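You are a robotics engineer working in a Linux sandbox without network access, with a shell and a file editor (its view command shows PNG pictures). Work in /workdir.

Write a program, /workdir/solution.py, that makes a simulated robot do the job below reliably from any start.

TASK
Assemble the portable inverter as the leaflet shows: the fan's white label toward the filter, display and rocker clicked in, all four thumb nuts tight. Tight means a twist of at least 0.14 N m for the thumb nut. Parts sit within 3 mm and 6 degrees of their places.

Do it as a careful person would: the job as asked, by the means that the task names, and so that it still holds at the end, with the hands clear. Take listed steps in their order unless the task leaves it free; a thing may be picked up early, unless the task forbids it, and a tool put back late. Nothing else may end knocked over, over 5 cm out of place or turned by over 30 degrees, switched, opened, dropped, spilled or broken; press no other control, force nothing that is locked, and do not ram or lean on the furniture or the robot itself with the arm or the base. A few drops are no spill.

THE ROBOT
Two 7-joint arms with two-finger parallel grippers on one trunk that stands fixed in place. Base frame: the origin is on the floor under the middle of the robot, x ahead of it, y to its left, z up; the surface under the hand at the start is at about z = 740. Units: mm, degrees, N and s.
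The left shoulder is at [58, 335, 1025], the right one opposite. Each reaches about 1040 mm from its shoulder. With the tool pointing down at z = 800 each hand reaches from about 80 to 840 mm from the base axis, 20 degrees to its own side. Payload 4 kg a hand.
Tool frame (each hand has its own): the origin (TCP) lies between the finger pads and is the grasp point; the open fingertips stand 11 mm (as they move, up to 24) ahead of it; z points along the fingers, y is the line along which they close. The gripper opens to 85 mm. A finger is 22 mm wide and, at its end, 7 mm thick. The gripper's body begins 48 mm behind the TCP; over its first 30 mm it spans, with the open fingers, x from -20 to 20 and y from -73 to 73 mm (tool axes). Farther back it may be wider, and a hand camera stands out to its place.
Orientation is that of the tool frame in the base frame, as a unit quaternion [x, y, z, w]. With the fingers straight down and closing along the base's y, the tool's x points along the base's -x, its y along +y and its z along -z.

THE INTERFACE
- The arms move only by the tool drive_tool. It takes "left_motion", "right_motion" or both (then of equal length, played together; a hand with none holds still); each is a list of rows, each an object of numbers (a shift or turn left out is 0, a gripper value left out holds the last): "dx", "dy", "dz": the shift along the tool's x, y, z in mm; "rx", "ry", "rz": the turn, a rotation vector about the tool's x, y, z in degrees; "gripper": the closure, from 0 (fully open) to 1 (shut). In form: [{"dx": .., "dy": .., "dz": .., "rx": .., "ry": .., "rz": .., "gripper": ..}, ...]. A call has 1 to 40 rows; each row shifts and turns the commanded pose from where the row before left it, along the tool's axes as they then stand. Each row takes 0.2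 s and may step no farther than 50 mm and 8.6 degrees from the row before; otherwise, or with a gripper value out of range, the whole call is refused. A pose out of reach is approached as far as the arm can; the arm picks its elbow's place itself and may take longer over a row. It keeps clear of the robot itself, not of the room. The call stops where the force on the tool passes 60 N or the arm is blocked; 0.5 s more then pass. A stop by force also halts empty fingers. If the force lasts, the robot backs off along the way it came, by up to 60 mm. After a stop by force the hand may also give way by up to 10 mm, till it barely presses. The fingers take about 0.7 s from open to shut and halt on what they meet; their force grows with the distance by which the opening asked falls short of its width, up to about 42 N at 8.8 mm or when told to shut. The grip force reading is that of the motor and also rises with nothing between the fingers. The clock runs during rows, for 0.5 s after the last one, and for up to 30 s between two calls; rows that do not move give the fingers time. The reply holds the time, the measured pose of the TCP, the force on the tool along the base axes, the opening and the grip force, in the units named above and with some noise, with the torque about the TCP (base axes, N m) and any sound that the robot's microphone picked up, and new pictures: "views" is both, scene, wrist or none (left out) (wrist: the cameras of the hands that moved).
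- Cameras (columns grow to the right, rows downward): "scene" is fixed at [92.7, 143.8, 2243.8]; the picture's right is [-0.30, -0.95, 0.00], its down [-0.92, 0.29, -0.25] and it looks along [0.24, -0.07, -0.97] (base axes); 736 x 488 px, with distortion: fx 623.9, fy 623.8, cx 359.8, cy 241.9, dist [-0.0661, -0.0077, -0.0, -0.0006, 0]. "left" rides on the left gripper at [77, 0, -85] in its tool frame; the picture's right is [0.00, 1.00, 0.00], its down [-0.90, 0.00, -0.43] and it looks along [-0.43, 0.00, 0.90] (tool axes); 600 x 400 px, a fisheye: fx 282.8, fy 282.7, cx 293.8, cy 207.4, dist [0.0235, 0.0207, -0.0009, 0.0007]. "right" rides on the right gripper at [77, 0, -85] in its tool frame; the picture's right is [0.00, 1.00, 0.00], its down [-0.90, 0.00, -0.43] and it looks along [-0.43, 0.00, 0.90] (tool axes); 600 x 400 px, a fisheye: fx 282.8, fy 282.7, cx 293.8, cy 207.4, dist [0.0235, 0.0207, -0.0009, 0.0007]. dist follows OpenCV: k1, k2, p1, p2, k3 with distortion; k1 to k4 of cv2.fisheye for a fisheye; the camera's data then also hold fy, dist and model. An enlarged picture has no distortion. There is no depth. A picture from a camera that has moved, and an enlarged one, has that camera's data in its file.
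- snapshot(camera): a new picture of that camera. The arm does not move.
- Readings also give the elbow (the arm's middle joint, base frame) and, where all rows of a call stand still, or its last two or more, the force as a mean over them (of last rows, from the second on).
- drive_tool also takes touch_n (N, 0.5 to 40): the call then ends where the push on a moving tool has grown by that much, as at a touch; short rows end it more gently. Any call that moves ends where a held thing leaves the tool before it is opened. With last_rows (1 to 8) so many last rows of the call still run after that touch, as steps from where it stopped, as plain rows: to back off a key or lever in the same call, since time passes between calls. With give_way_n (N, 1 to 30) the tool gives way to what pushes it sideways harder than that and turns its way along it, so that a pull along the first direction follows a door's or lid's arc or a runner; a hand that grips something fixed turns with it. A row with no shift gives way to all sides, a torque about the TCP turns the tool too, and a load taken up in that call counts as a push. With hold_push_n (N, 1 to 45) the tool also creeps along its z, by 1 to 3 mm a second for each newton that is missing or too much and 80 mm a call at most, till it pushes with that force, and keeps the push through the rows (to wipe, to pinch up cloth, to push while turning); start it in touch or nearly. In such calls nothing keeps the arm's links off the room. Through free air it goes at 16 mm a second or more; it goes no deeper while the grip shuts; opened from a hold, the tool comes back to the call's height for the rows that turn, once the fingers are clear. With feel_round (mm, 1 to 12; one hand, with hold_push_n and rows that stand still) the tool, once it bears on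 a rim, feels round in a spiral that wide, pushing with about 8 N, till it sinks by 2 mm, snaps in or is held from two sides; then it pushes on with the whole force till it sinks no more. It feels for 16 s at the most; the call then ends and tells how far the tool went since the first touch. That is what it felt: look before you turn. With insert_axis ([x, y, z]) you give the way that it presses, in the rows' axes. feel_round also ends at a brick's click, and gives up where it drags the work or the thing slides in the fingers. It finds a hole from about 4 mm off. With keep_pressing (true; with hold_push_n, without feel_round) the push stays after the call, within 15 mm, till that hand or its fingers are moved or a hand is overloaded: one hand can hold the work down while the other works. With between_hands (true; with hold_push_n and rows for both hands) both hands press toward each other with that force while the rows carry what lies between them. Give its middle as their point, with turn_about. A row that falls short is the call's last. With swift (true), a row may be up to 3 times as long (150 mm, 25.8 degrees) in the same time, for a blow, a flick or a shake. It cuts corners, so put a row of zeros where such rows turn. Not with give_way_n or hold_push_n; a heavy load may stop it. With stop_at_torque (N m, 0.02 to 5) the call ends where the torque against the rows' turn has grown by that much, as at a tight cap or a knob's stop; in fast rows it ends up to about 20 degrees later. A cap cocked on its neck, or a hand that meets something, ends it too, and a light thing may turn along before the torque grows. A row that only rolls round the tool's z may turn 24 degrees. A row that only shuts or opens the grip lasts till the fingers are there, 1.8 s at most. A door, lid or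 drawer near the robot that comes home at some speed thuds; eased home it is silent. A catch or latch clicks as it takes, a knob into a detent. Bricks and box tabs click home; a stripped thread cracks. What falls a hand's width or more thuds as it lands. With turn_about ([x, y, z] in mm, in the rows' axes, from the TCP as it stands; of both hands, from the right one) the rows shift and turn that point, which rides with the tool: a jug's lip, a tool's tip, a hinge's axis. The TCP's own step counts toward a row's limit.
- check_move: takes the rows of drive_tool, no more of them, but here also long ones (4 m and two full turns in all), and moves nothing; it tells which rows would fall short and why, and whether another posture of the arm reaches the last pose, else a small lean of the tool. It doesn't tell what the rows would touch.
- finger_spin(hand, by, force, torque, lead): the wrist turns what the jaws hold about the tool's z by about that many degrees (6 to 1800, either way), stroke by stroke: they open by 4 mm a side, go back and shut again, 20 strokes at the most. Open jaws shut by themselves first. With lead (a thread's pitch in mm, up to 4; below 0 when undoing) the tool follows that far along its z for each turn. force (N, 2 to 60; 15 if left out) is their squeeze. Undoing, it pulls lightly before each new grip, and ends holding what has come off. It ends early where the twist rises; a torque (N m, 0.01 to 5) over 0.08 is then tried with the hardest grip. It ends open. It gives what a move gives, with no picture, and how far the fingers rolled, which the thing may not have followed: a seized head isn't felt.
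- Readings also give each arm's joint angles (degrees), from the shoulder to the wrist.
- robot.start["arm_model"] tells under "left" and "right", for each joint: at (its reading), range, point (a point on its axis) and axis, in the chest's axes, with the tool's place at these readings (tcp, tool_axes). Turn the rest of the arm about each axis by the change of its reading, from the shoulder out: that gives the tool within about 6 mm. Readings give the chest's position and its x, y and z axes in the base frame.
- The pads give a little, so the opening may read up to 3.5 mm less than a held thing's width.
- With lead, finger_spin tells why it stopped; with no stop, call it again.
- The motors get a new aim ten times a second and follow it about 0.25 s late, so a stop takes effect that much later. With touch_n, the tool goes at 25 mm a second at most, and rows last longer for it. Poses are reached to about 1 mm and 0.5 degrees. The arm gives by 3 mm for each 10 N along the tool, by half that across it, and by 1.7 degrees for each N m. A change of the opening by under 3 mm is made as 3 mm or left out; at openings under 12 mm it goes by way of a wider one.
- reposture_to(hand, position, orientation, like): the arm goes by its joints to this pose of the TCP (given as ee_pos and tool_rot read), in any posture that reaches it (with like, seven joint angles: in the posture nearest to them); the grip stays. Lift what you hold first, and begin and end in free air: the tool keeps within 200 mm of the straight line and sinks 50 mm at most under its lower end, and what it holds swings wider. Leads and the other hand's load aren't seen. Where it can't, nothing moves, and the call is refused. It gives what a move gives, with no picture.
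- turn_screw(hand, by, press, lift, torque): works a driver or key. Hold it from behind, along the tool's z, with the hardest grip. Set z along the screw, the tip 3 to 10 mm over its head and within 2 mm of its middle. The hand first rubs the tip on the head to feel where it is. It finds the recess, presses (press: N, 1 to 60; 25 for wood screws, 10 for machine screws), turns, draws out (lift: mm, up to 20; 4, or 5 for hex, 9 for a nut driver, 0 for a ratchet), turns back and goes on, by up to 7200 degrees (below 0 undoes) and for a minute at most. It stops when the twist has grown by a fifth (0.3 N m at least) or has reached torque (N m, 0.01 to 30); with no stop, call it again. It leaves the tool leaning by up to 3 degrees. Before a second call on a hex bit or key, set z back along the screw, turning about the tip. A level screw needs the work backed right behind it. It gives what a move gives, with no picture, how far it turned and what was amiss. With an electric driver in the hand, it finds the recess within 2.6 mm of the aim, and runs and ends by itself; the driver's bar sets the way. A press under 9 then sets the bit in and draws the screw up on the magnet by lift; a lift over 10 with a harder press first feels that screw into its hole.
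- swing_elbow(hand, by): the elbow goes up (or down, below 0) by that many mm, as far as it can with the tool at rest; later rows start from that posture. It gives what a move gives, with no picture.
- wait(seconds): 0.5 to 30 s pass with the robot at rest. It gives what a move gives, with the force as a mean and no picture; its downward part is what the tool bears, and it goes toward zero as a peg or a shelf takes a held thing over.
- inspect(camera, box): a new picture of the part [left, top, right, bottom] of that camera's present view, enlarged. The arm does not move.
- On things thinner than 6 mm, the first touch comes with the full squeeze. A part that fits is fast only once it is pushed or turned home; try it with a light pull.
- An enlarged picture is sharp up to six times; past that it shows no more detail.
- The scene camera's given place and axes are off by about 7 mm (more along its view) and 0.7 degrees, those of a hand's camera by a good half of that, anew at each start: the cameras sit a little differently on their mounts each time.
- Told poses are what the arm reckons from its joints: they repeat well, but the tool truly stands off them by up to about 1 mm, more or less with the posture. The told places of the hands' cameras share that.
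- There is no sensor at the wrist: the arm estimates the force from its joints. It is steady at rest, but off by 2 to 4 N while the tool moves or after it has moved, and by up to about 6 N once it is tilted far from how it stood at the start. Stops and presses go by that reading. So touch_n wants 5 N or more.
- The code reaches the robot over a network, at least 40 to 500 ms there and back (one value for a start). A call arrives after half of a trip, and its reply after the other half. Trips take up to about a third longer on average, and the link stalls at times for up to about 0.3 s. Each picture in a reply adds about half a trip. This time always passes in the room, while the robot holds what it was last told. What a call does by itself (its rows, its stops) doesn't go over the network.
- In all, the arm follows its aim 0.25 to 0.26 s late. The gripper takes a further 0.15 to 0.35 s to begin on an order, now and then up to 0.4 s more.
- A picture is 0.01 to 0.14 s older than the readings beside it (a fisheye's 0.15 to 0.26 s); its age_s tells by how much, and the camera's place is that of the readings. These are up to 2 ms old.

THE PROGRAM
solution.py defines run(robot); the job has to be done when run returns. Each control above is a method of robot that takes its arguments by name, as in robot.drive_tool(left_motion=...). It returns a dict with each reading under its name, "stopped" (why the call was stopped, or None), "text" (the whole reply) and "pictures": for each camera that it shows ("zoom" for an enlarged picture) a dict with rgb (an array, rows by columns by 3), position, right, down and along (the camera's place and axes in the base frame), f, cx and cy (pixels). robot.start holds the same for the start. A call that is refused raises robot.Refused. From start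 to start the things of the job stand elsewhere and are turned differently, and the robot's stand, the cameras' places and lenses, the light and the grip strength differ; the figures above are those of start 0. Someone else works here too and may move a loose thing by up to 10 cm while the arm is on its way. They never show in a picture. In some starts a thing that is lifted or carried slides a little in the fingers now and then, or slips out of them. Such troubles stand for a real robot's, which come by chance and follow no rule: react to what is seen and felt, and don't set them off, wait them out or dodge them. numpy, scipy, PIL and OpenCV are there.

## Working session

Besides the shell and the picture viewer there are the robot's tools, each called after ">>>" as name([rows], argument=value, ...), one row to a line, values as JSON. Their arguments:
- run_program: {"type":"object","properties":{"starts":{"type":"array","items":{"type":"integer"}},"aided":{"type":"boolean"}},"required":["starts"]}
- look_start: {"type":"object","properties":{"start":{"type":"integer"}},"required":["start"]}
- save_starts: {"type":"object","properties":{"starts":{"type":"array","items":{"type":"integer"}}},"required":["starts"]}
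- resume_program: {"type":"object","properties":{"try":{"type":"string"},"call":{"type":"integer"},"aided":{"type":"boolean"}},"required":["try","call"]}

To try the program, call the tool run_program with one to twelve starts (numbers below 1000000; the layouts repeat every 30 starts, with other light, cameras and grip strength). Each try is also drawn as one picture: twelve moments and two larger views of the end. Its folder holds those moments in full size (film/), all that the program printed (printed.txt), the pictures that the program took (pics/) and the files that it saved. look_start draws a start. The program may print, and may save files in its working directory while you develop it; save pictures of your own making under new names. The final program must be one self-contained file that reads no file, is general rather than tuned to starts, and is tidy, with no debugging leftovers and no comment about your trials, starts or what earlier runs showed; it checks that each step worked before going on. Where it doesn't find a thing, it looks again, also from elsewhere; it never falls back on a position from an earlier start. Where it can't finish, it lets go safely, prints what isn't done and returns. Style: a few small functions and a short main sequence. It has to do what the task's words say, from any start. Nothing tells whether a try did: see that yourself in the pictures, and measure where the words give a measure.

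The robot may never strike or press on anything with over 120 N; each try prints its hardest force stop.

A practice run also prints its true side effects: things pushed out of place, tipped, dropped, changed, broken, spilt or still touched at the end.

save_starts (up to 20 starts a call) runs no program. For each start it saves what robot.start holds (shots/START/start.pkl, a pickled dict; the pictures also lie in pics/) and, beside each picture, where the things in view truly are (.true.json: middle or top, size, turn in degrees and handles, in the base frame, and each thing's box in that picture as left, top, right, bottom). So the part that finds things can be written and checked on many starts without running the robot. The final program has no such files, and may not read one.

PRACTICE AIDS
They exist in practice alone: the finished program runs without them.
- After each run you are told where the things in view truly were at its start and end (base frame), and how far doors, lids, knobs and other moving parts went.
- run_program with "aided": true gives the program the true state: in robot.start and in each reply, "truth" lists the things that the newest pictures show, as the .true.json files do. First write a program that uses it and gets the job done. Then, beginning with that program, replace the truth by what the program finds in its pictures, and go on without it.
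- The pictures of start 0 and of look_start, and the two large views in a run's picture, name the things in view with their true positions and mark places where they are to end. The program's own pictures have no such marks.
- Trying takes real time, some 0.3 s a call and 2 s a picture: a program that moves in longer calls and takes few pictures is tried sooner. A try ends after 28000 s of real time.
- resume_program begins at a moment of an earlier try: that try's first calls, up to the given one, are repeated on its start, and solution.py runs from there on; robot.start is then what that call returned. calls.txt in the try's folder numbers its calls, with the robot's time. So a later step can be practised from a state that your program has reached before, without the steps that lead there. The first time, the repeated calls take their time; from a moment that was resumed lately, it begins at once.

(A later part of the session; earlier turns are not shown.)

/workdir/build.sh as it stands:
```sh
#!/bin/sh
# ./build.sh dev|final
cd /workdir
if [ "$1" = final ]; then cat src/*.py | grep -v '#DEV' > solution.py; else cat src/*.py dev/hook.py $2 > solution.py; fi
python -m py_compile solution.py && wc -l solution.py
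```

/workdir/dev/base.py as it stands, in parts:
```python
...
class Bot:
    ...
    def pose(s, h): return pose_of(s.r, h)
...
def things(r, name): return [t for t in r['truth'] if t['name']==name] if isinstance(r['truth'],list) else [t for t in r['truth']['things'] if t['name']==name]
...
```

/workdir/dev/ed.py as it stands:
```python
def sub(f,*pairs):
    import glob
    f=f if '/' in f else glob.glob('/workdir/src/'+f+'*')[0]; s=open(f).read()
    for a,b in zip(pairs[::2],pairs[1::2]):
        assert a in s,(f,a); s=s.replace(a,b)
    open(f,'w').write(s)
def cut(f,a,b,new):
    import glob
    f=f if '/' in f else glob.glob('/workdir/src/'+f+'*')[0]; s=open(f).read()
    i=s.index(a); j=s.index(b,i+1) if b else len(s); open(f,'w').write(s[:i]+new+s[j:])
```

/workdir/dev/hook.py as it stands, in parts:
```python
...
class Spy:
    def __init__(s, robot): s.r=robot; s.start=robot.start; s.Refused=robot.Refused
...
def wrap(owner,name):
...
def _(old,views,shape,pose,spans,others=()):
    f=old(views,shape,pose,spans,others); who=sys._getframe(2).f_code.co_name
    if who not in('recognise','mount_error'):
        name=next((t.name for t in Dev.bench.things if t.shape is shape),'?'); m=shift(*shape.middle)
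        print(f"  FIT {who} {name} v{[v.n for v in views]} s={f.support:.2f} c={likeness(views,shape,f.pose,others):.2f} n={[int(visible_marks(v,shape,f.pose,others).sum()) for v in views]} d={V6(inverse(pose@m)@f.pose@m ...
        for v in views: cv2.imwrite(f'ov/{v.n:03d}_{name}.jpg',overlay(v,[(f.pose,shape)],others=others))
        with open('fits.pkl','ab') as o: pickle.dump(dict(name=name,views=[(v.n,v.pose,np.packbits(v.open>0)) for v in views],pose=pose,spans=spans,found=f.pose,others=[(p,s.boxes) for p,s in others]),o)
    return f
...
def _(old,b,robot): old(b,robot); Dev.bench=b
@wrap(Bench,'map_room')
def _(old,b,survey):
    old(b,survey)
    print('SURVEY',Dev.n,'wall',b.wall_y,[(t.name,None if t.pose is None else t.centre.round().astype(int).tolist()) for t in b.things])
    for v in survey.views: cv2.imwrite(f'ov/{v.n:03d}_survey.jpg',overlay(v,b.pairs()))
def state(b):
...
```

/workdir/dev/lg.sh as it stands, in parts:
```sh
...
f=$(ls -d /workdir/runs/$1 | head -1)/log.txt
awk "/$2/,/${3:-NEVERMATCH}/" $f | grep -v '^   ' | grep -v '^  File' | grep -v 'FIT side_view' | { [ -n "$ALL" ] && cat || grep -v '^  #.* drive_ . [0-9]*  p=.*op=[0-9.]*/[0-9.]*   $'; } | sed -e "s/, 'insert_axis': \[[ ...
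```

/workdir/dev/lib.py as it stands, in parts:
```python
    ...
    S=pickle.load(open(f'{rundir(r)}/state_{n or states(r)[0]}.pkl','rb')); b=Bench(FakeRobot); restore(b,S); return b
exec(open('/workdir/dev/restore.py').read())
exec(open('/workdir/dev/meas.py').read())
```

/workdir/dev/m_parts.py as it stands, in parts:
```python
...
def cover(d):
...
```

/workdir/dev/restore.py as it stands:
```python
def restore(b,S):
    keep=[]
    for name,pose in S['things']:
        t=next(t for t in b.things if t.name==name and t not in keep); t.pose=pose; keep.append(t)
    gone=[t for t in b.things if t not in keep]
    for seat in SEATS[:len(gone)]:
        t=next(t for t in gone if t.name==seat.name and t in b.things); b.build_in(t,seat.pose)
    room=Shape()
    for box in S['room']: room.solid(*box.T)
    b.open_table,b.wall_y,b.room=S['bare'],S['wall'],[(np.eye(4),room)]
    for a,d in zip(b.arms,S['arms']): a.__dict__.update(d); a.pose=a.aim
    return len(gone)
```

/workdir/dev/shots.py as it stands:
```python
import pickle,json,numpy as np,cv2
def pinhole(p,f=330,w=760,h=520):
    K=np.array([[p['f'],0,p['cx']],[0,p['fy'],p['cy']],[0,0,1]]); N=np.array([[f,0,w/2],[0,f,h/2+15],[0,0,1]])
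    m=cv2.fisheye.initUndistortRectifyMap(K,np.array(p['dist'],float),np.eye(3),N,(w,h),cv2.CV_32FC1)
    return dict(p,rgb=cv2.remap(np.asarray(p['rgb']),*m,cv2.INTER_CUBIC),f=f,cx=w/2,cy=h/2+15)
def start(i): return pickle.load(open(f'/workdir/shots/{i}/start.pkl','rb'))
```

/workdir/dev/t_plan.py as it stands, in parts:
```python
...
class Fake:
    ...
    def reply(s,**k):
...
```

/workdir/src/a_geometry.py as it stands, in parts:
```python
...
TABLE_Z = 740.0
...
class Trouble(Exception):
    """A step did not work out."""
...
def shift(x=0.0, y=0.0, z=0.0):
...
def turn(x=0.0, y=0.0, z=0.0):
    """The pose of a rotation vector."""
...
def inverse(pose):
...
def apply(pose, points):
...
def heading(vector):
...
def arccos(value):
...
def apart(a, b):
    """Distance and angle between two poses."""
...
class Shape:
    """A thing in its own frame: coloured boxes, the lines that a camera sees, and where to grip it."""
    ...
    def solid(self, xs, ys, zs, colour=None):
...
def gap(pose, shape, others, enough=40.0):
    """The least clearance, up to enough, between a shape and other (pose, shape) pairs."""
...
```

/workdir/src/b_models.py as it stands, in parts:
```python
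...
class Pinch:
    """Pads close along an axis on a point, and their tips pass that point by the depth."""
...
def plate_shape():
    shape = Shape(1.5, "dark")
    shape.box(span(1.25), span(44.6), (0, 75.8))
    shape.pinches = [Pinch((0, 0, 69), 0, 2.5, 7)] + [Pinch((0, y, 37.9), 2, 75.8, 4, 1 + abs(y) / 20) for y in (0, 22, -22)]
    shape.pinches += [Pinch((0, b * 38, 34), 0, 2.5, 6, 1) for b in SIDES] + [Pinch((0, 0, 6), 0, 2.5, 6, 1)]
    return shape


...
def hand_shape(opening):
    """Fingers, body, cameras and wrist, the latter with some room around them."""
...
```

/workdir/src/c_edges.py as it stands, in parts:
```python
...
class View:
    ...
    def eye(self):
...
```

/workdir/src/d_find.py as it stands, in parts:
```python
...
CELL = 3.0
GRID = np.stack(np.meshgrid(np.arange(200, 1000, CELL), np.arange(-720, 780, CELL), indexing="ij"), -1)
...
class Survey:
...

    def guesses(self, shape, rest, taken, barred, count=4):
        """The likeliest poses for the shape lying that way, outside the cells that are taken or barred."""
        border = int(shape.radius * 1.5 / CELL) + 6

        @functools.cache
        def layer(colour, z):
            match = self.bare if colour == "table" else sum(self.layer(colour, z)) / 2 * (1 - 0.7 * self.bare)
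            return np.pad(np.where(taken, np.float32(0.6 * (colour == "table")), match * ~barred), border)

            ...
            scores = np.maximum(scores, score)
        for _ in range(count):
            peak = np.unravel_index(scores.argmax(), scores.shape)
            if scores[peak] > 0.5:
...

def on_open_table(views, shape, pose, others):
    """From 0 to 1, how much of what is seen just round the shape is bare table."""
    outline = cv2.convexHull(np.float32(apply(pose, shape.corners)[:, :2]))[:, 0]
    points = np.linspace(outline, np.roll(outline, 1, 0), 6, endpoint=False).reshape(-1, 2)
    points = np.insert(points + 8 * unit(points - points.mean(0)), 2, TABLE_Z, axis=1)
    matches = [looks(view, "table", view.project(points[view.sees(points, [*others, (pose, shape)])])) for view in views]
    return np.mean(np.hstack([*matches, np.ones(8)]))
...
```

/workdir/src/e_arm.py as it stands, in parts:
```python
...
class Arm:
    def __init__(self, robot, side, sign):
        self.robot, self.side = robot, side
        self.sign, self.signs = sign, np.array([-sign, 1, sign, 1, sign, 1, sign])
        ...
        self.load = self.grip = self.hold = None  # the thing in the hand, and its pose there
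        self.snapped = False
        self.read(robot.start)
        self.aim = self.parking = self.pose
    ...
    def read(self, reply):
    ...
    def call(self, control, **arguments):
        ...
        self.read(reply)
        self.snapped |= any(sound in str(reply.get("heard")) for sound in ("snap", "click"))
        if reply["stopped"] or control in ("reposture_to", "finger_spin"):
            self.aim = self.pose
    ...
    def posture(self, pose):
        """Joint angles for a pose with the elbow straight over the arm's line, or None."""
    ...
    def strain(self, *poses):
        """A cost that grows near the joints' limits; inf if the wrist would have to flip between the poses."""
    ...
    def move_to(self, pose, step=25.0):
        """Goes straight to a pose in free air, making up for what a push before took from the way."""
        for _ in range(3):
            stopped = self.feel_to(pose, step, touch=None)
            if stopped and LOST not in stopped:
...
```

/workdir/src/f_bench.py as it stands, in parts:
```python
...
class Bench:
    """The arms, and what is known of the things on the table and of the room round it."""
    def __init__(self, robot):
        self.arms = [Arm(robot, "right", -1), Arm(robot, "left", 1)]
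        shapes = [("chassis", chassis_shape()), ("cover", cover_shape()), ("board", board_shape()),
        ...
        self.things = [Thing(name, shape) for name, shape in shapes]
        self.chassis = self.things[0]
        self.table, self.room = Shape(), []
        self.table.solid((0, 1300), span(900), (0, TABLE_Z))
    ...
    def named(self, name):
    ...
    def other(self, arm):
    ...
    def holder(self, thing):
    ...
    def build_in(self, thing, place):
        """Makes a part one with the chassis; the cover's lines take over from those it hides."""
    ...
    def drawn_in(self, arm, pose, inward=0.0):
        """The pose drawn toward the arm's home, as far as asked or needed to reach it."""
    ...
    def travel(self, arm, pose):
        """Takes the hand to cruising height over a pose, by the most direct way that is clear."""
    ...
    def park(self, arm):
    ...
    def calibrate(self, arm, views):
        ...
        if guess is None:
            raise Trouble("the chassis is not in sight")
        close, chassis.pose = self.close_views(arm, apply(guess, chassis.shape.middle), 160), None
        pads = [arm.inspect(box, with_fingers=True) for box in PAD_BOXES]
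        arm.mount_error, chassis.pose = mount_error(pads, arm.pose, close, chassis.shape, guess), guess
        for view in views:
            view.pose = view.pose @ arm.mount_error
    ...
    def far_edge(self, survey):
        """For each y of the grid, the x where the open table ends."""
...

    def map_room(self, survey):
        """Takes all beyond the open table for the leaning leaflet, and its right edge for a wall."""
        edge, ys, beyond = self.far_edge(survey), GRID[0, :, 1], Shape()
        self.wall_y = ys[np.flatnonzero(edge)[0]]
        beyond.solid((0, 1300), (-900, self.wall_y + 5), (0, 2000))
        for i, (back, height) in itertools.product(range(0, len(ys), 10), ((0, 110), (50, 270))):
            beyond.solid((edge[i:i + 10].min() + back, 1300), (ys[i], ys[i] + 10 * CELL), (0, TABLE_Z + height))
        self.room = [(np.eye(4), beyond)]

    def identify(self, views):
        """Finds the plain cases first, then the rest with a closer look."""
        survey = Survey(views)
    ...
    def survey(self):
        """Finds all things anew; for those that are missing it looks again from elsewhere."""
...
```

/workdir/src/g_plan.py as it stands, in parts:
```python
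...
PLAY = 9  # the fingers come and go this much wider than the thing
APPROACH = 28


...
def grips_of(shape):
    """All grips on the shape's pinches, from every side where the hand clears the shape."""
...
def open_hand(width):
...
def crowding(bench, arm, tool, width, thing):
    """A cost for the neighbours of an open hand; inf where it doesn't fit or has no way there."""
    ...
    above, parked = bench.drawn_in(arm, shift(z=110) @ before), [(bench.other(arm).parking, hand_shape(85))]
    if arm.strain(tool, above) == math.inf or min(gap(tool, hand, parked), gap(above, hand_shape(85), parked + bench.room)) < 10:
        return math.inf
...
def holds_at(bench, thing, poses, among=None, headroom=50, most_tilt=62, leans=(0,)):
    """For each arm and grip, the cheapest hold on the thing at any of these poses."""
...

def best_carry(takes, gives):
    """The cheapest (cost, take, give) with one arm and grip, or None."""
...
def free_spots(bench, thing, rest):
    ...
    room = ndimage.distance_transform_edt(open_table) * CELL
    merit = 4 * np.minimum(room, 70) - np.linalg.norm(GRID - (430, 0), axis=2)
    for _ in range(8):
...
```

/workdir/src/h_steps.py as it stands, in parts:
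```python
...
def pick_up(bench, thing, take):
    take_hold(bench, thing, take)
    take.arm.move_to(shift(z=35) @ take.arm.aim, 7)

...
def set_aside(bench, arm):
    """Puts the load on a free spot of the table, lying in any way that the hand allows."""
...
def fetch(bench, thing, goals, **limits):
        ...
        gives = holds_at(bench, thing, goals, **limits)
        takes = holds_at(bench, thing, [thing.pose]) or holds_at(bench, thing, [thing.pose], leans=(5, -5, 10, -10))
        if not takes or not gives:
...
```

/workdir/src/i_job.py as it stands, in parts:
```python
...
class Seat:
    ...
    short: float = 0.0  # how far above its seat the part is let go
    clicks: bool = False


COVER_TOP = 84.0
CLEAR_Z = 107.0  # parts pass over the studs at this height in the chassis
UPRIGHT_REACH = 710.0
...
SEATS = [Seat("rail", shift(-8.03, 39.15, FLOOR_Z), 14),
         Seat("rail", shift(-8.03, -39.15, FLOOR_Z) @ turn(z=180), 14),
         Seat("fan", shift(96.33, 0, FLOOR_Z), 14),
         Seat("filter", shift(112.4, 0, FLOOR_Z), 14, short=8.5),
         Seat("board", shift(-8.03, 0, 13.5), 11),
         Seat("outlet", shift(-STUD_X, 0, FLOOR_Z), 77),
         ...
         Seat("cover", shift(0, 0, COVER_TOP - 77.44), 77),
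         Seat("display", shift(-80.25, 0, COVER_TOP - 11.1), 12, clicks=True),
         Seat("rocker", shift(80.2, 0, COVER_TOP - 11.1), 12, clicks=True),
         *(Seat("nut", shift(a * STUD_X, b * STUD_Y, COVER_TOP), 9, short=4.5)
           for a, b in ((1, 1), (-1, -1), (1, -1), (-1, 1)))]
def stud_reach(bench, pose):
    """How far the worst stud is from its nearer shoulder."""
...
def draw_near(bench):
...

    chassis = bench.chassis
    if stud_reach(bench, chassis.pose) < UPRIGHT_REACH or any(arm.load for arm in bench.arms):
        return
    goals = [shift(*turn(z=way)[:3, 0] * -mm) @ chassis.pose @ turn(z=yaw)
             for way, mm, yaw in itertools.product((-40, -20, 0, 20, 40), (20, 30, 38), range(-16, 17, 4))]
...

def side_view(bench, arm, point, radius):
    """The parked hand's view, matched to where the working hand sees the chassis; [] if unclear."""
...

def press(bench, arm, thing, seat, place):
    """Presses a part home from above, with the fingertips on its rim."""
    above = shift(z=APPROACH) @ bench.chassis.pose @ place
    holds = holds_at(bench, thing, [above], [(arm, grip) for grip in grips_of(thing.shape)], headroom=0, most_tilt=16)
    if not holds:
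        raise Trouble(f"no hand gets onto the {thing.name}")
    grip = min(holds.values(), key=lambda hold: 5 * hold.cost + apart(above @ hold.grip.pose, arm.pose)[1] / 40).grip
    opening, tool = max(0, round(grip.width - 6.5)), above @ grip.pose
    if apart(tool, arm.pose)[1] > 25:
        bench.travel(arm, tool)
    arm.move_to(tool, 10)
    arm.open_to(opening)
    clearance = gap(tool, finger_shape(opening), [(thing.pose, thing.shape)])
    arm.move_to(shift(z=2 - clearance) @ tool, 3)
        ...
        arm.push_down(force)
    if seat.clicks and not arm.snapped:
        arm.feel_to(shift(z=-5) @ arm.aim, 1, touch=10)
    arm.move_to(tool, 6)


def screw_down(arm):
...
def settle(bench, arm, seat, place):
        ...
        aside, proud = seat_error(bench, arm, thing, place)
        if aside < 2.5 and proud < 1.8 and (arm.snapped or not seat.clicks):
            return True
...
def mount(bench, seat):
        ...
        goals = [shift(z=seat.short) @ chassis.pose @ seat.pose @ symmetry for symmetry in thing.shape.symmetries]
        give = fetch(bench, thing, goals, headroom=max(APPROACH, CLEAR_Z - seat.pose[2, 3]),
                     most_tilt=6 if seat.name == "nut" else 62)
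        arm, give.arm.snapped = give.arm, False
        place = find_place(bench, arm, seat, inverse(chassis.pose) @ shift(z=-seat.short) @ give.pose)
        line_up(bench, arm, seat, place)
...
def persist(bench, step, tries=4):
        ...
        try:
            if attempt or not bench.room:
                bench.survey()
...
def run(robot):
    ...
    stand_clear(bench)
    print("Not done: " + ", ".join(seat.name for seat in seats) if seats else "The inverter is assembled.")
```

```bash
cd /workdir && cat > /tmp/e.py <<'E'
exec(open('/workdir/dev/ed.py').read())
cut('f','    def map_room(','    def identify(','''    def map_room(self, survey):
        """Takes all beyond the open table for the leaning leaflet, and its right edge for a wall."""
        edge, ys, wall, beyond = self.far_edge(survey), GRID[0, :, 1], Shape(), Shape()
        self.wall_y, leaning = ys[np.flatnonzero(edge)[0]], shift(z=TABLE_Z) @ turn(y=28)
        wall.solid((0, 1300), (-900, self.wall_y + 5), (0, 2000))
        for i in range(0, len(ys), 10):
            x, y, z = apply(inverse(leaning), (edge[i:i + 10].min() - 3, ys[i], TABLE_Z))
            beyond.solid((x, x + 1300), (y, y + 10 * CELL), (z, z + 310))
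        self.room = [(np.eye(4), wall), (leaning, beyond)]

''')
cut('d','    outline = cv2.convexHull(np.float32','    matches = [looks','''    centre, size, angle = cv2.minAreaRect(np.float32(apply(pose, shape.corners)[:, :2]))
    outline = np.insert(cv2.boxPoints((centre, np.add(size, 14).tolist(), angle)), 2, TABLE_Z, axis=1)
    points = np.linspace(outline, np.roll(outline, 1, 0), 10, endpoint=False).reshape(-1, 3)
''')
sub('d','barred, count=4)','barred, count=5)','''        for _ in range(count):
            peak''','''        scores[ndimage.maximum_filter(barred, 5)] = 0
        for _ in range(count):
            peak''')
sub('g','arm.strain(tool, above) == math.inf or','arm.strain(tool, before, above) == math.inf or')
sub('i','''    clicks: bool = False
''','''    clicks: bool = False
    most_tilt: float = 62.0  # of the hand that brings it
''','12, clicks=True)','12, clicks=True, most_tilt=20)','9, short=4.5)','9, short=4.5, most_tilt=6)',
'''headroom=max(APPROACH, CLEAR_Z - seat.pose[2, 3]),
                     most_tilt=6 if seat.name == "nut" else 62)''','headroom=max(APPROACH, CLEAR_Z - seat.pose[2, 3]), most_tilt=seat.most_tilt)',
'''        press(bench, arm, thing, seat, place)''','''        arm = press(bench, arm, thing, seat, place)''',
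'''(arm.snapped or not seat.clicks)''','''(bench.snapped() or not seat.clicks)''')
cut('i','def press(','    arm.move_to(tool, 10)','''def press(bench, arm, thing, seat, place):
    """Presses a part home from above, with the fingertips on its rim; returns the arm that did it."""
    above = shift(z=APPROACH) @ bench.chassis.pose @ place
    holds = holds_at(bench, thing, [above], headroom=0, most_tilt=20)
    if not holds:
        raise Trouble(f"no hand gets onto the {thing.name}")
    hold = min(holds.values(), key=lambda hold: 5 * hold.cost + sum(apart(above @ hold.grip.pose, hold.arm.pose)) / 40)
    opening, tool = max(0, round(hold.grip.width - 6.5)), above @ hold.grip.pose
    if hold.arm is not arm or apart(tool, arm.pose)[1] > 25:
        arm = hold.arm
        bench.park(bench.other(arm))
        bench.travel(arm, tool)
''')
sub('i','if seat.clicks and not arm.snapped:','if seat.clicks and not bench.clicks:','bench.snapped() or','bench.clicks or',
'arm, give.arm.snapped = give.arm, False\n','arm = give.arm\n        bench.clicks.clear()\n')
sub('e','def __init__(self, robot, side, sign):\n        self.robot, self.side = robot, side','def __init__(self, robot, side, sign, clicks):\n        self.robot, self.side, self.clicks = robot, side, clicks','        self.snapped = False\n','',
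'''        self.snapped |= any(sound in str(reply.get("heard")) for sound in ("snap", "click"))
''','''        self.clicks += [sound for sound in ("snap", "click") if sound in str(reply.get("heard"))]
''')
sub('f','''        self.arms = [Arm(robot, "right", -1), Arm(robot, "left", 1)]''','''        self.clicks = []  # heard lately
        self.arms = [Arm(robot, "right", -1, self.clicks), Arm(robot, "left", 1, self.clicks)]''')
sub('/workdir/dev/hook.py',"            if h:\n","            if 'heard' in r['text']: print('HEARD',repr(r.get('heard')),[x for x in r if not x.startswith(('left','right'))])\n            if h:\n")
E
python /tmp/e.py
cat > dev/plan.sh <<'E'
cd /workdir; export OMP_NUM_THREADS=1 OPENBLAS_NUM_THREADS=1; (python dev/t_plan.py '?[0-4]' > /tmp/p1 2>&1 & python dev/t_plan.py '?[5-9]' > /tmp/p2 2>&1; wait)
cat /tmp/p1 /tmp/p2 | python -c "
import sys,re
s=sys.stdin.read(); s=re.sub(r'( +!! \w+ unreachable row[^\n]*\n)+',' UNREACH',s)
s=re.sub(r'  [a-z]+ \[[lr] w\d+ t(0|15) e\d+ > t(0|15) e\d+ j-?\d+\](?=  |The)','',s); s=re.sub(r' [je]-?\d+','',s)
s=re.sub(r'(nut|display|rocker) \[\w w\d+ t\d+ > t\d+\] \[\w w\d+ t(0|15) > t(0|15)\]',lambda m:m[1][0].upper()+'R',s); print(re.sub(' +',' ',s).replace('The inverter is assembled.',' OK'))" | cut -c1-300
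E
sh dev/plan.sh
```

```text
L00 filter [l w4 t0 > t0]Traceback (most recent call last):
 File "/workdir/dev/t_plan.py", line 54, in <module>
 print(d[-7:-4],end=''); run(R)
 ~~~^^^
 File "/workdir/solution.py", line 1744, in run
 stand_clear(bench)
 ^^
 File "/workdir/dev/t_plan.py", line 49, in persist
 def persist(b,step,tries=1): return _p(b,step,1)
 ~~^^^^^^^^^^
 File "/workdir/solution.py", line 1734, in persist
 return False
 ^^^^
 File "/workdir/solution.py", line 1744, in <lambda>
 stand_clear(bench)
 
 File "/workdir/dev/t_plan.py", line 46, in mount
 t=time.process_time(); print(' ',seat.name,end=''); _m(b,seat); t=time.process_time()-t; print(f' ({t:.0f}s)' if t>4 else '',end='')
 ~~^^^^^^^^
 File "/workdir/solution.py", line 1713, in mount
 File "/workdir/solution.py", line 1693, in settle
 press(bench, arm, thing, seat, place)
 ^^^^^^^^^^^^^^^^^^^^^^
 File "/workdir/dev/t_plan.py", line 36, in seat_error
 arm.open_to(60); h=thing.pose[2,3]-(b.chassis.pose@place)[2,3]
 ^^^^^^^^^^^
AttributeError: 'NoneType' object has no attribute 'open_to'
L05 rail [l w14 t0 > t0] [l w16 t0 > t0] filter [r w4 t0 > t0]Traceback (most recent call last):
 File "/workdir/dev/t_plan.py", line 54, in <module>
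 print(d[-7:-4],end=''); run(R)
 ~~~^^^
 File "/workdir/solution.py", line 1744, in run
 stand_clear(bench)
 ^^
 File "/workdir/dev/t_plan.py", line 49, in persist
 def persist(b,step,tries=1): return _p(b,step,1)
 ~~^^^^^^^^^^
 File "/workdir/solution.py", line 1734, in persist
 return False
 ^^^^
 File "/workdir/solution.py", line 1744, in <lambda>
 stand_clear(bench)
 
 File "/workdir/dev/t_plan.py", line 46, in mount
 t=time.process_time(); print(' ',seat.name,end=''); _m(b,seat); t=time.process_time()-t; print(f' ({t:.0f}s)' if t>4 else '',end='')
 ~~^^^^^^^^
 File "/workdir/solution.py", line 1713, in mount
 File "/workdir/solution.py", line 1693, in settle
 press(bench, arm, thing, seat, place)
 ^^^^^^^^^^^^^^^^^^^^^^
 File "/workdir/dev/t_plan.py", line 36, in seat_error
 arm.open_to(60); h=thing.pose[2,3]-(b.chassis.pose@place)[2,3]
 ^^^^^^^^^^^
AttributeError: 'NoneType' object has no attribute 'open_to'
```

```bash
cd /workdir && cat > /tmp/e.py <<'E'
exec(open('/workdir/dev/ed.py').read())
sub('i','''    arm.move_to(tool, 6)
''','''    arm.move_to(tool, 6)
    return arm
''')
cut('/workdir/dev/restore.py','    room=Shape()','    for a,d in','''    b.open_table=S['bare'].copy(); b.map_room(type('S',(),dict(bare=np.zeros(GRID.shape[:2]))))
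''')
sub('/workdir/dev/hook.py',"def _(old,b,survey):\n    old(b,survey)\n","def _(old,b,views):\n    old(b,views)\n","@wrap(Bench,'map_room')","@wrap(Bench,'identify')","for v in survey.views:","for v in views:")
E
python /tmp/e.py; export OMP_NUM_THREADS=1 OPENBLAS_NUM_THREADS=1; python dev/t_survey.py 016_start146; sh dev/plan.sh
```

```text
146 CLOSE[ 617. -280.  747.] stan 0.57/0.35 21s
L00 louvre [r w14 t1 > t0] [l w58 t45 > t45] NR OK
L01 louvre [r w58 t4 > t0] [l w58 t45 > t45] DR NR OK
L02 louvre [r w14 t39 > t45] OK
L03 louvre [r w58 t38 > t45] OK
L04 louvre [r w58 t1 > t0] [r w58 t30 > t60] NR OK
L10 louvre [r w58 t0 [l w2 t53 > t42 air] > t15] OK
L11 louvre [r w58 t5 [l w2 t49 > t42 air] > t0] NR NR OK
L12 rail [l w16 t45 > t45] [l w16 t0 > t0] louvre [r w58 t30 > t60] coverTrouble: the cover can't be taken the right way round
 > t60]Not done: cover, display, rocker, nut, nut, nut, nut
L13 louvre [r w76 t5 > t0] [r w58 t30 > t60] DR nutTrouble: no hand gets at the nut and its place
Not done: nut, nut, nut
L14 louvre [r w58 t1 > t0] [r w58 t30 > t60] DR NR NR OK
L20 louvre [r w58 t36 > t60] NR NR OK
L21 rail [r w14 t0 > t0] [l w16 t0 > t0] outlet [r w2 t30 > t30] louvreTrouble: the louvre is not in sight
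Not done: louvre, cover, display, rocker, nut, nut, nut, nut
L22 rail [l w14 t0 > t0] [l w16 t0 > t0] outlet [r w2 t45 [l w76 t40 > t50 air] > t0] [r w76 t30 [l w2 t78 > t51 air] > t0] louvre [r w14 t1 > t0] [r w58 t45 > t45] DR NR NR NR OK
L23 rail [l w14 t0 > t0] [l w16 t0 > t0] louvre [r w58 t30 > t60] DR NR NR NR OK
L24 louvre [r w58 t15 [l w2 t47 > t60 air] > t0] NR OK
L05 rail [l w14 t0 > t0] [l w16 t0 > t0] louvre [r w58 t1 > t0] [r w58 t30 > t60] NR NR OK
L06 louvre [r w76 t32 [l w2 t78 > t51 air] > t0] NR NR OK
L07 louvre [r w58 t7 [l w2 t49 > t42 air] > t0] RR NR NR OK
L08 rail [l w14 t0 > t0] [l w16 t0 > t0] louvre [r w58 t1 [l w2 t49 > t42 air] > t0] NR NR OK
L09 louvre [r w58 t1 [l w2 t49 > t42 air] > t0] NR OK
L15 louvre [r w14 t38 > t45] NR NR OK
L16 louvre [l w58 t29 > t60] NR OK
L17 louvre [r w76 t33 [l w2 t78 > t51 air] > t0] DR NR nutTrouble: the nut is not in sight
Not done: nut
L18 louvre [r w58 t1 > t0] [l w58 t45 > t45] NR OK
L19 louvre [r w58 t30 > t60] NR NR OK
L25 louvre [r w58 t0 > t0] [r w58 t30 > t60] OK
L26 rail [r w16 t30 > t30] [l w16 t0 > t0] louvre [r w76 t18 !! right hand gap -1.3 ['persist', '<lambda>', 'mount', 'mount', 'fetch', 'regrip', 'pick_up', 'take_hold', 'reach_for', 'close_on', 'close_on', 'open_to']
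 [l w2 t49 > t48 air] > t30] DR NR OK
L27 louvre [r w58 t4 > t0] [l w58 t45 > t45] NR OK
L28 louvre [r w58 t45 > t45] NR OK
L29 louvre [r w58 t1 > t0] [r w58 t30 > t60] NR OK
```

```bash
cd /workdir && cat > /tmp/e.py <<'E'
exec(open('/workdir/dev/ed.py').read())
sub('h','holds_at(bench, thing, [thing.pose]) or holds_at(bench, thing, [thing.pose], leans=(5, -5, 10, -10))','holds_at(bench, thing, [thing.pose], headroom=35, leans=(0, 4, -4, 8, -8))')
sub('b','''    shape.pinches = [Pinch((0, 0, 69), 0, 2.5, 7)] + [Pinch((0, y, 37.9), 2, 75.8, 4, 1 + abs(y) / 20) for y in (0, 22, -22)]
''','''    for y in (0, 22, -22):
        shape.pinches += [Pinch((0, y, 69), 0, 2.5, 7, abs(y) / 4), Pinch((0, y, 37.9), 2, 75.8, 4, 1 + abs(y) / 20)]
''')
E
python /tmp/e.py; cat > /tmp/t.py <<'E'
exec(open('/workdir/dev/lib.py').read())
b=Bench(FakeRobot); restore(b,pickle.load(open(f'/workdir/dev/states/L13.pkl','rb')))
for s in SEATS[:11]: b.build_in(b.named(s.name)[0],s.pose)
t=b.named('nut')[0]; s=SEATS[11]; print(b.chassis.pose@s.pose[:,3]); print([a.parking[:3,3] for a in b.arms])
g=[g for g in grips_of(t.shape) if g.pose[2,2]<-0.999]
for a in b.arms:
  for k in g[:12:2]:
    T=shift(z=4.5)@b.chassis.pose@s.pose@k.pose; ab=b.drawn_in(a,shift(z=138)@T)
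    print(a.side,a.strain(T),[(x.name,round(gap(T,open_hand(22),[(x.pose,x.shape)]))) for x in b.things if gap(T,open_hand(22),[(x.pose,x.shape)])<20],gap(ab,hand_shape(85),b.room),gap(ab,hand_shape(85),[(b.other(a).parking,hand_shape(85))]))
for t in b.named('nut'): print(t.centre,len(holds_at(b,t,[t.pose])))
E
python /tmp/t.py; python dev/t_plan.py 12 22 | cut -c1-900
```

```text
[588.16 270.14 824.     1.  ]
[array([ 456.99, -147.7 , 1077.51]), array([ 456.77,  445.5 , 1077.42])]
right inf [('chassis', 8)] 40.0 40.0
right inf [('chassis', 8)] 40.0 40.0
right inf [('chassis', 8)] 40.0 40.0
right inf [('chassis', 8)] 40.0 40.0
right inf [('chassis', 8)] 40.0 40.0
right inf [('chassis', 8)] 40.0 40.0
left 0.0 [('chassis', 8)] 40.0 40.0
left 1.1208982787199748 [('chassis', 8)] 40.0 40.0
left 0.5457683879466894 [('chassis', 8)] 40.0 40.0
left 0.0 [('chassis', 8)] 40.0 40.0
left 0.0 [('chassis', 8)] 40.0 40.0
left 0.0 [('chassis', 8)] 40.0 40.0
[652.41 -19.67 746.5 ] 17
[496.62 -24.21 746.5 ] 99
[736.78 103.09 746.5 ] 0
L12  rail [r w16 t30 e20 > t30 e53 j97]  rail [r w16 t0 e98 > t0 e60 j64]  fan [r w20 t0 e108 > t0 e59 j-16]  filter [r w4 t0 e54 > t0 e59 j-15]  board [l w51 t0 e110 > t0 e57 j53]  outlet [r w2 t15 e69 > t15 e51 j-42]  louvre [r w58 t30 e29 > t60 e64 j-48]  coverTrouble: the cover can't be taken the right way round
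 > t60 e62 j-49]Not done: cover, display, rocker, nut, nut, nut, nut
L22  rail [l w14 t0 e53 > t0 e53 j-2] [l w16 t0 e89 > t0 e54 j78]  rail [l w16 t0 e100 > t0 e77 j-103]  fan [r w20 t15 e106 > t15 e51 j-45]  filter [r w4 t15 e73 > t15 e54 j-44]  board [l w51 t0 e105 > t0 e68 j-104]  outlet [l w2 t16 e47 > t15 e90 j-3]  louvre [r w14 t1 e107 > t0 e77 j-69] [r w58 t45 e92 > t45 e69 j-68]  cover [l w16 t0 e29 > t0 e61 j-103]  display [r w32 t0 e69 > t0 e79 j-66] [l w32 t0 e79 > t0 e66 j-96]  rocker [r w24 t15 e35 > t15 e45 j-45]  nut [l w22 t4 e43 > t0 e28 j128]  nut [r w22 t0 e95 > t0 e80 j24] [l w22 t0 e80 > t0 e80 j118]  nut [r w22 t0 e82 > t0 e42 j-126]  nut [r w22 t0 e82 > t0 e80 j-126] [l w22 t0 e80 > t0 e51 j118]The inverter is assembled.
```

```bash
cd /workdir && cat > /tmp/t.py <<'E'
exec(open('/workdir/dev/lib.py').read())
b=Bench(FakeRobot); restore(b,pickle.load(open(f'/workdir/dev/states/L12.pkl','rb')))
for s in SEATS[:7]: b.build_in(b.named(s.name)[0],s.pose)
t=b.named('cover')[0]; s=SEATS[7]; print(t.centre,heading(t.pose[:,0])); a=b.arms[1]
show=lambda H:print([(h.arm.side[0],grips_of(t.shape).index(h.grip),round(arccos(-(h.pose@h.grip.pose)[2,2])),round(h.cost,1)) for h in H.values()])
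show(holds_at(b,t,[t.pose],headroom=35,leans=(0,4,-4,8,-8))); show(holds_at(b,t,[b.chassis.pose@s.pose],headroom=100))
for i,g in enumerate(grips_of(t.shape)):
  for lean in (0,4,-4,8,-8):
    T=t.pose@g.pose@shift(z=18)@turn(x=lean)@shift(z=-18); be=T@shift(z=-28); ab=b.drawn_in(a,shift(z=110)@be)
    if a.strain(T)<99: print(i,lean,round(arccos(-T[2,2])),np.round([a.strain(T),a.strain(T,shift(z=35)@T),a.strain(T,be,ab),crowding(b,a,T,g.width,t)],1),a.posture(T).round(),a.posture(ab).round())
E
python /tmp/t.py | sed 's/np.float64//g'
```

```text
[806.8  408.72 794.  ] 126.22589577163416
[('l', 1, 45, (5.2)), ('l', 3, 30, (2.8)), ('l', 5, 15, (5.9)), ('l', 8, 15, (5.9)), ('l', 10, 30, (2.8)), ('l', 12, 45, (5.2)), ('l', 14, 60, (8.0))]
[('r', 1, 45, (5.2)), ('r', 3, 30, (2.8)), ('r', 5, 15, (1.0)), ('r', 6, 0, (1.1)), ('r', 7, 0, (1.1)), ('r', 8, 15, (1.0)), ('r', 10, 30, (2.8)), ('r', 12, 45, (5.2)), ('r', 14, 60, (8.0)), ('l', 0, 45, (5.2)), ('l', 2, 30, (2.8)), ('l', 4, 15, (1.0)), ('l', 6, 0, (0.0)), ('l', 7, 0, (0.0)), ('l', 9, 15, (1.0)), ('l', 11, 30, (2.8)), ('l', 13, 45, (5.2)), ('l', 15, 60, (8.5))]
1 0 45 [0. 0. 0. 0.] [-24.  64.   0.  50. -50.  64. -80.] [-25.  56.   0.  43. -46.  76. -91.]
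1 4 45 [0.  0.  0.6 0. ] [-24.  68.   0.  41. -48.  72. -84.] [-26.  62.   0.  31. -45.  84. -95.]
1 -4 45 [0. 0. 0. 0.] [-23.  61.   0.  58. -53.  57. -76.] [-25.  52.   0.  52. -47.  68. -87.]
1 8 46 [0.9 1.3 1.8 0. ] [-24.  73.   0.  30. -46.  80. -89.] [-26.  65.   0.  24. -46.  91. -98.]
1 -8 46 [0. 0. 0. 0.] [-23.  58.   0.  65. -57.  50. -71.] [-24.  48.   0.  60. -49.  61. -84.]
3 0 30 [0.  0.  1.7 0. ] [-18.  64.   0.  41. -31.  68. -98.] [ -19.   60.    0.   25.  -29.   86. -107.]
3 4 30 [1.  1.6 1.6 0. ] [ -19.   69.    0.   29.  -31.   78. -101.] [ -19.   60.    0.   25.  -30.   89. -107.]
3 -4 30 [0. 0. 0. 0.] [-17.  60.   0.  49. -31.  59. -96.] [ -18.   54.    0.   38.  -28.   76. -105.]
3 -8 31 [0. 0. 0. 0.] [-17.  57.   0.  57. -32.  51. -94.] [ -18.   50.    0.   48.  -28.   67. -103.]
5 0 15 [2.5 inf 2.9 0. ] [ -12.   71.    0.   20.  -14.   83. -113.] [ -12.   60.    0.   20.  -14.   94. -116.]
5 -4 16 [0.2 0.9 2.8 0. ] [ -11.   65.    0.   34.  -12.   71. -113.] [ -11.   60.    0.   18.  -12.   91. -117.]
5 -8 17 [0.  0.  1.4 0. ] [ -10.   61.    0.   44.  -11.   62. -113.] [ -11.   57.    0.   27.  -10.   83. -117.]
6 8 8 [2.6 inf 3.1 0. ] [-4. 71.  0. 20.  4. 83. 58.] [-3. 61.  0. 16.  4. 96. 57.]
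7 -8 8 [2.6 inf 3.1 0. ] [  -4.   71.    0.   20.    4.   83. -122.] [  -3.   61.    0.   16.    4.   96. -123.]
8 0 15 [2.5 inf 2.9 0. ] [-12.  71.   0.  20. -14.  83.  67.] [-12.  60.   0.  20. -14.  94.  64.]
8 4 16 [0.2 0.9 2.8 0. ] [-11.  65.   0.  34. -12.  71.  67.] [-11.  60.   0.  18. -12.  91.  63.]
8 8 17 [0.  0.  1.4 0. ] [-10.  61.   0.  44. -11.  62.  67.] [-11.  57.   0.  27. -10.  83.  63.]
10 0 30 [0.  0.  1.7 0. ] [-18.  64.   0.  41. -31.  68.  82.] [-19.  60.   0.  25. -29.  86.  73.]
10 4 30 [0. 0. 0. 0.] [-17.  60.   0.  49. -31.  59.  84.] [-18.  54.   0.  38. -28.  76.  75.]
10 -4 30 [1.  1.6 1.6 0. ] [-19.  69.   0.  29. -31.  78.  79.] [-19.  60.   0.  25. -30.  89.  73.]
10 8 31 [0. 0. 0. 0.] [-17.  57.   0.  57. -32.  51.  86.] [-18.  50.   0.  48. -28.  67.  77.]
12 0 45 [0. 0. 0. 0.] [-24.  64.   0.  50. -50.  64. 100.] [-25.  56.   0.  43. -46.  76.  89.]
12 4 45 [0. 0. 0. 0.] [-23.  61.   0.  58. -53.  57. 104.] [-25.  52.   0.  52. -47.  68.  93.]
12 -4 45 [0.  0.  0.6 0. ] [-24.  68.   0.  41. -48.  72.  96.] [-26.  62.   0.  31. -45.  84.  85.]
12 8 46 [0. 0. 0. 0.] [-23.  58.   0.  65. -57.  50. 109.] [-24.  48.   0.  60. -49.  61.  96.]
12 -8 46 [0.9 1.3 1.8 0. ] [-24.  73.   0.  30. -46.  80.  91.] [-26.  65.   0.  24. -46.  91.  82.]
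14 0 60 [0. 0. 0. 0.] [-28.  69.   0.  54. -68.  68. 116.] [-30.  59.   0.  53. -63.  75. 106.]
14 4 60 [0.1 0.1 0.1 0. ] [-28.  66.   0.  62. -72.  63. 122.] [-30.  55.   0.  61. -66.  69. 110.]
14 -4 60 [0. 0. 0. 0.] [-28.  72.   0.  46. -64.  74. 111.] [-30.  63.   0.  43. -61.  81. 101.]
14 8 60 [0.4 0.4 0.4 0. ] [-27.  63.   0.  68. -77.  58. 128.] [-29.  52.   0.  68. -70.  63. 115.]
14 -8 60 [0.  0.  0.7 0. ] [-28.  77.   0.  35. -62.  80. 105.] [-30.  69.   0.  31. -60.  88.  95.]
```

```bash
cd /workdir && cat > /tmp/e.py <<'E'
exec(open('/workdir/dev/ed.py').read())
sub('h','takes = holds_at(bench, thing, [thing.pose], headroom=35, leans=(0, 4, -4, 8, -8))','takes = takes_of(bench, thing)','shift(z=35) @ take.arm.aim','shift(z=LIFT) @ take.arm.aim')
sub('g','APPROACH = 28\n','APPROACH, LIFT = 28, 35\n','def best_carry(','''def takes_of(bench, thing):
    """The holds on a thing where it lies; the hand may lean a little to get there."""
    return holds_at(bench, thing, [thing.pose], headroom=LIFT, leans=(0, 4, -4, 8, -8))


def best_carry(''','np.minimum(room, 70)','np.minimum(room, max(70, thing.shape.radius))')
sub('i','def side_view(','''def clear_round(bench, cover, place):
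    """Moves aside the small parts that would be hard to get at with the cover in place."""
    for thing in bench.things:
        if thing.shape.radius < 35 and thing.pose is not None and gap(thing.pose, thing.shape, [(place, cover.shape)], 90) < 90:
            lying, cover.pose = cover.pose, place
            later = min((take.cost for take in takes_of(bench, thing).values()), default=math.inf)
            cover.pose = lying
            take = min(takes_of(bench, thing).values(), key=lambda hold: hold.cost, default=None)
            if take and later > take.cost + 5:
                pick_up(bench, thing, take)
                set_aside(bench, take.arm)


def side_view(''','''    for _ in range(3):
        goals =''','''    if seat.name == "cover" and not bench.holder(thing):
        clear_round(bench, thing, chassis.pose @ seat.pose)
    for _ in range(3):
        goals =''',
'''    chassis = bench.chassis
    if stud_reach(bench, chassis.pose) < UPRIGHT_REACH or''','''    chassis = bench.chassis
    if stud_reach(bench, chassis.pose) < UPRIGHT_REACH or''','[:3, 0] * -mm) @ chassis.pose @ turn(z=yaw)','[:3, 0] * -mm) @ bench.first_place @ turn(z=yaw)')
sub('f','''        self.chassis = self.things[0]
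''','''        self.chassis, self.first_place = self.things[0], None
''','''            raise Trouble("the chassis is not in sight")
        for arm in self.arms:
            self.choose''','''            raise Trouble("the chassis is not in sight")
        if self.first_place is None:
            self.first_place = self.chassis.pose
        for arm in self.arms:
            self.choose''')
sub('i','if attempt or not bench.room:','if attempt or bench.first_place is None:')
sub('/workdir/dev/restore.py','    return len','    b.first_place=b.chassis.pose\n    return len')
E
python /tmp/e.py; python dev/t_plan.py 12 13 | cut -c200-900; ./build.sh dev
```

```text
e69 > t15 e51 j-42]  louvre [r w58 t30 e29 > t60 e64 j-48]  cover [l w16 t30 e41 > t30 e57 j-23] [l w16 t0 e92 > t0 e51 j54]  display [r w32 t15 e99 > t15 e46 j-109]  rocker [r w24 t0 e92 > t0 e55 j-18]  nut [r w22 t0 e92 > t0 e40 j-133]  nut [r w22 t0 e119 > t0 e37 j-125]  nut [r w22 t0 e57 > t0 e72 j44]  nut [r w22 t0 e107 > t0 e89 j-39] [l w22 t0 e89 > t0 e57 j126]The inverter is assembled.
e28 > t15 e94 j-5]  louvre [r w14 t31 e92 > t60 e88 j143]  cover [l w22 t15 e47 > t15 e87 j134] [l w16 t0 e40 > t0 e67 j75]  display [r w32 t0 e107 > t0 e102 j31] [l w32 t15 e77 > t15 e68 j68]  rocker [r w24 t0 e90 > t0 e33 j-38]  nut [l w22 t0 e41 > t0 e36 j-83]  nut [l w22 t0 e97 > t0 e84 j117]  nut [l w22 t0 e81 > t0 e68 j123]  nut [r w22 t0 e116 > t0 e89 j-129] [l w22 t0 e89 > t0 e58 j117]The inverter is assembled.
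1862 solution.py
```

>>> run_program(starts=[153,154,156,172])

```text
start 153: the program ran to its end; ended at 1232 s after 618 calls; force stops 0; side effects: none; picture: runs/017_start153/film.png
truly, at the start (base frame, mm): inverter chassis middle [529.0, -59.0, 786.0], turned -69.0 degrees; board rail middle [376.0, -56.0, 749.0], turned -81.0 degrees; board rail middle [291.0, -14.0, 749.0], turned 97.0 degrees; tested circuit board middle [359.0, 150.0, 764.0], turned 92.0 degrees; case fan middle [364.0, -260.0, 770.0], turned -94.0 degrees; air filter middle [489.0, -314.0, 777.0], turned -79.0 degrees; louvred end plate middle [536.0, -405.0, 755.0], turned -79.0 degrees; outlet end plate middle [479.0, -264.0, 785.0], turned -79.0 degrees; inverter cover middle [546.0, 313.0, 795.0], turned -99.0 degrees; thumb nut middle [477.0, -503.0, 746.0], turned -18.0 degrees; thumb nut middle [709.0, -304.0, 746.0], turned 176.0 degrees; thumb nut middle [277.0, -151.0, 746.0], turned -24.0 degrees; thumb nut middle [371.0, -388.0, 746.0], turned 134.0 degrees; display module middle [333.0, -199.0, 749.0], turned 10.0 degrees; power rocker middle [354.0, -519.0, 751.0], turned -155.0 degrees; plate stand middle [489.0, -314.0, 758.0], turned -79.0 degrees
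truly, at the end (base frame, mm): inverter chassis middle [530.0, -68.0, 786.0], turned -69.0 degrees; board rail middle [564.0, -46.0, 755.0], turned -69.0 degrees; board rail middle [491.0, -75.0, 755.0], turned 111.0 degrees; tested circuit board middle [528.0, -60.0, 778.0], turned -159.0 degrees; case fan middle [565.0, -157.0, 776.0], turned 49.0 degrees; air filter middle [571.0, -173.0, 776.0], turned -69.0 degrees; louvred end plate middle [577.0, -188.0, 784.0], turned -69.0 degrees; outlet end plate middle [488.0, 40.0, 784.0], turned -69.0 degrees; inverter cover middle [530.0, -69.0, 801.0], turned -69.0 degrees; thumb nut middle [477.0, -503.0, 746.0], turned -18.0 degrees; thumb nut middle [709.0, -304.0, 746.0], turned 176.0 degrees; thumb nut middle [277.0, -151.0, 746.0], turned -24.0 degrees; thumb nut middle [371.0, -388.0, 746.0], turned 134.0 degrees; display module middle [501.0, 5.0, 823.0], turned 111.0 degrees; power rocker middle [374.0, -214.0, 755.0], turned -94.0 degrees; plate stand middle [489.0, -315.0, 758.0], turned -79.0 degrees

start 154: the program ran to its end; ended at 1850 s after 685 calls; force stops 0; side effects: none; picture: runs/017_start154/film.png
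truly, at the start (base frame, mm): inverter chassis middle [582.0, 87.0, 786.0], turned -70.0 degrees; board rail middle [443.0, 97.0, 749.0], turned -90.0 degrees; board rail middle [363.0, 94.0, 749.0], turned -101.0 degrees; tested circuit board middle [417.0, 404.0, 764.0], turned 41.0 degrees; case fan middle [453.0, -207.0, 770.0], turned -87.0 degrees; air filter middle [595.0, -203.0, 777.0], turned -91.0 degrees; louvred end plate middle [554.0, -369.0, 750.0], turned -85.0 degrees; outlet end plate middle [596.0, -152.0, 785.0], turned -91.0 degrees; inverter cover middle [618.0, 458.0, 795.0], turned 105.0 degrees; thumb nut middle [417.0, -261.0, 746.0], turned 85.0 degrees; thumb nut middle [685.0, -230.0, 746.0], turned -113.0 degrees; thumb nut middle [358.0, -351.0, 746.0], turned -167.0 degrees; thumb nut middle [370.0, -104.0, 746.0], turned -3.0 degrees; display module middle [445.0, -115.0, 749.0], turned -4.0 degrees; power rocker middle [415.0, -51.0, 751.0], turned 82.0 degrees; plate stand middle [595.0, -203.0, 758.0], turned -91.0 degrees
truly, at the end (base frame, mm): inverter chassis middle [582.0, 87.0, 786.0], turned -69.0 degrees; board rail middle [616.0, 109.0, 755.0], turned -69.0 degrees; board rail middle [543.0, 81.0, 755.0], turned 111.0 degrees; tested circuit board middle [579.0, 94.0, 778.0], turned -159.0 degrees; case fan middle [616.0, -3.0, 776.0], turned 5.0 degrees; air filter middle [622.0, -18.0, 776.0], turned -69.0 degrees; louvred end plate middle [627.0, -33.0, 784.0], turned -69.0 degrees; outlet end plate middle [541.0, 195.0, 784.0], turned -69.0 degrees; inverter cover middle [581.0, 88.0, 801.0], turned -69.0 degrees; thumb nut middle [578.0, -42.0, 830.0], turned 82.0 degrees; thumb nut middle [670.0, -7.0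, 830.0], turned 120.0 degrees; thumb nut middle [586.0, 216.0, 830.0], turned 156.0 degrees; thumb nut middle [494.0, 181.0, 830.0], turned -180.0 degrees; display module middle [553.0, 163.0, 823.0], turned 111.0 degrees; power rocker middle [610.0, 13.0, 824.0], turned 111.0 degrees; plate stand middle [595.0, -203.0, 758.0], turned -91.0 degrees

start 156: the program ran to its end; ended at 823 s after 468 calls; force stops 0; side effects: none; picture: runs/017_start156/film.png
truly, at the start (base frame, mm): inverter chassis middle [514.0, 46.0, 786.0], turned -95.0 degrees; board rail middle [412.0, 48.0, 749.0], turned 83.0 degrees; board rail middle [353.0, 40.0, 749.0], turned 80.0 degrees; tested circuit board middle [372.0, 300.0, 764.0], turned -3.0 degrees; case fan middle [447.0, -169.0, 770.0], turned -56.0 degrees; air filter middle [600.0, -205.0, 777.0], turned -99.0 degrees; louvred end plate middle [423.0, -333.0, 744.0], turned -131.0 degrees; outlet end plate middle [607.0, -154.0, 785.0], turned -99.0 degrees; inverter cover middle [643.0, 392.0, 795.0], turned -14.0 degrees; thumb nut middle [320.0, -213.0, 746.0], turned 167.0 degrees; thumb nut middle [335.0, -91.0, 746.0], turned -123.0 degrees; thumb nut middle [389.0, -397.0, 746.0], turned 131.0 degrees; thumb nut middle [394.0, -226.0, 746.0], turned -44.0 degrees; display module middle [577.0, -339.0, 749.0], turned 100.0 degrees; power rocker middle [648.0, 30.0, 751.0], turned -158.0 degrees; plate stand middle [600.0, -205.0, 758.0], turned -99.0 degrees
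truly, at the end (base frame, mm): inverter chassis middle [514.0, 46.0, 786.0], turned -95.0 degrees; board rail middle [554.0, 51.0, 755.0], turned -95.0 degrees; board rail middle [476.0, 57.0, 755.0], turned 85.0 degrees; tested circuit board middle [514.0, 55.0, 778.0], turned 175.0 degrees; case fan middle [506.0, -50.0, 776.0], turned -60.0 degrees; air filter middle [505.0, -66.0, 776.0], turned -95.0 degrees; louvred end plate middle [433.0, -324.0, 744.0], turned -131.0 degrees; outlet end plate middle [523.0, 161.0, 784.0], turned -95.0 degrees; inverter cover middle [643.0, 392.0, 795.0], turned -14.0 degrees; thumb nut middle [320.0, -213.0, 746.0], turned 167.0 degrees; thumb nut middle [335.0, -91.0, 746.0], turned -123.0 degrees; thumb nut middle [389.0, -397.0, 746.0], turned 131.0 degrees; thumb nut middle [394.0, -226.0, 746.0], turned -44.0 degrees; display module middle [577.0, -339.0, 749.0], turned 100.0 degrees; power rocker middle [648.0, 30.0, 751.0], turned -158.0 degrees; plate stand middle [600.0, -205.0, 758.0], turned -99.0 degrees

start 172: the program ran to its end; ended at 823 s after 411 calls; force stops 0; side effects: none; picture: runs/017_start172/film.png
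truly, at the start (base frame, mm): inverter chassis middle [694.0, 166.0, 786.0], turned -75.0 degrees; board rail middle [555.0, 152.0, 749.0], turned -101.0 degrees; board rail middle [475.0, 90.0, 749.0], turned -83.0 degrees; tested circuit board middle [518.0, 401.0, 764.0], turned -171.0 degrees; case fan middle [517.0, -112.0, 770.0], turned -100.0 degrees; air filter middle [694.0, -125.0, 777.0], turned -90.0 degrees; louvred end plate middle [534.0, -376.0, 750.0], turned -148.0 degrees; outlet end plate middle [694.0, -74.0, 785.0], turned -90.0 degrees; inverter cover middle [739.0, 495.0, 795.0], turned -96.0 degrees; thumb nut middle [595.0, -100.0, 746.0], turned 72.0 degrees; thumb nut middle [534.0, -169.0, 746.0], turned 92.0 degrees; thumb nut middle [610.0, -252.0, 746.0], turned 143.0 degrees; thumb nut middle [603.0, -200.0, 746.0], turned -114.0 degrees; display module middle [668.0, -338.0, 749.0], turned 170.0 degrees; power rocker middle [788.0, -51.0, 751.0], turned 131.0 degrees; plate stand middle [694.0, -125.0, 758.0], turned -90.0 degrees
truly, at the end (base frame, mm): inverter chassis middle [660.0, 178.0, 786.0], turned -91.0 degrees; board rail middle [699.0, 185.0, 755.0], turned -91.0 degrees; board rail middle [622.0, 187.0, 755.0], turned 89.0 degrees; tested circuit board middle [518.0, 401.0, 764.0], turned -171.0 degrees; case fan middle [659.0, 82.0, 776.0], turned 63.0 degrees; air filter middle [659.0, 34.0, 752.0], turned 89.0 degrees; louvred end plate middle [534.0, -376.0, 750.0], turned -148.0 degrees; outlet end plate middle [694.0, -74.0, 785.0], turned -90.0 degrees; inverter cover middle [739.0, 495.0, 795.0], turned -96.0 degrees; thumb nut middle [595.0, -100.0, 746.0], turned 72.0 degrees; thumb nut middle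 [534.0, -169.0, 746.0], turned 92.0 degrees; thumb nut middle [610.0, -252.0, 746.0], turned 143.0 degrees; thumb nut middle [603.0, -200.0, 746.0], turned -114.0 degrees; display module middle [668.0, -338.0, 749.0], turned 170.0 degrees; power rocker middle [788.0, -51.0, 751.0], turned 131.0 degrees; plate stand middle [694.0, -125.0, 758.0], turned -90.0 degrees
```

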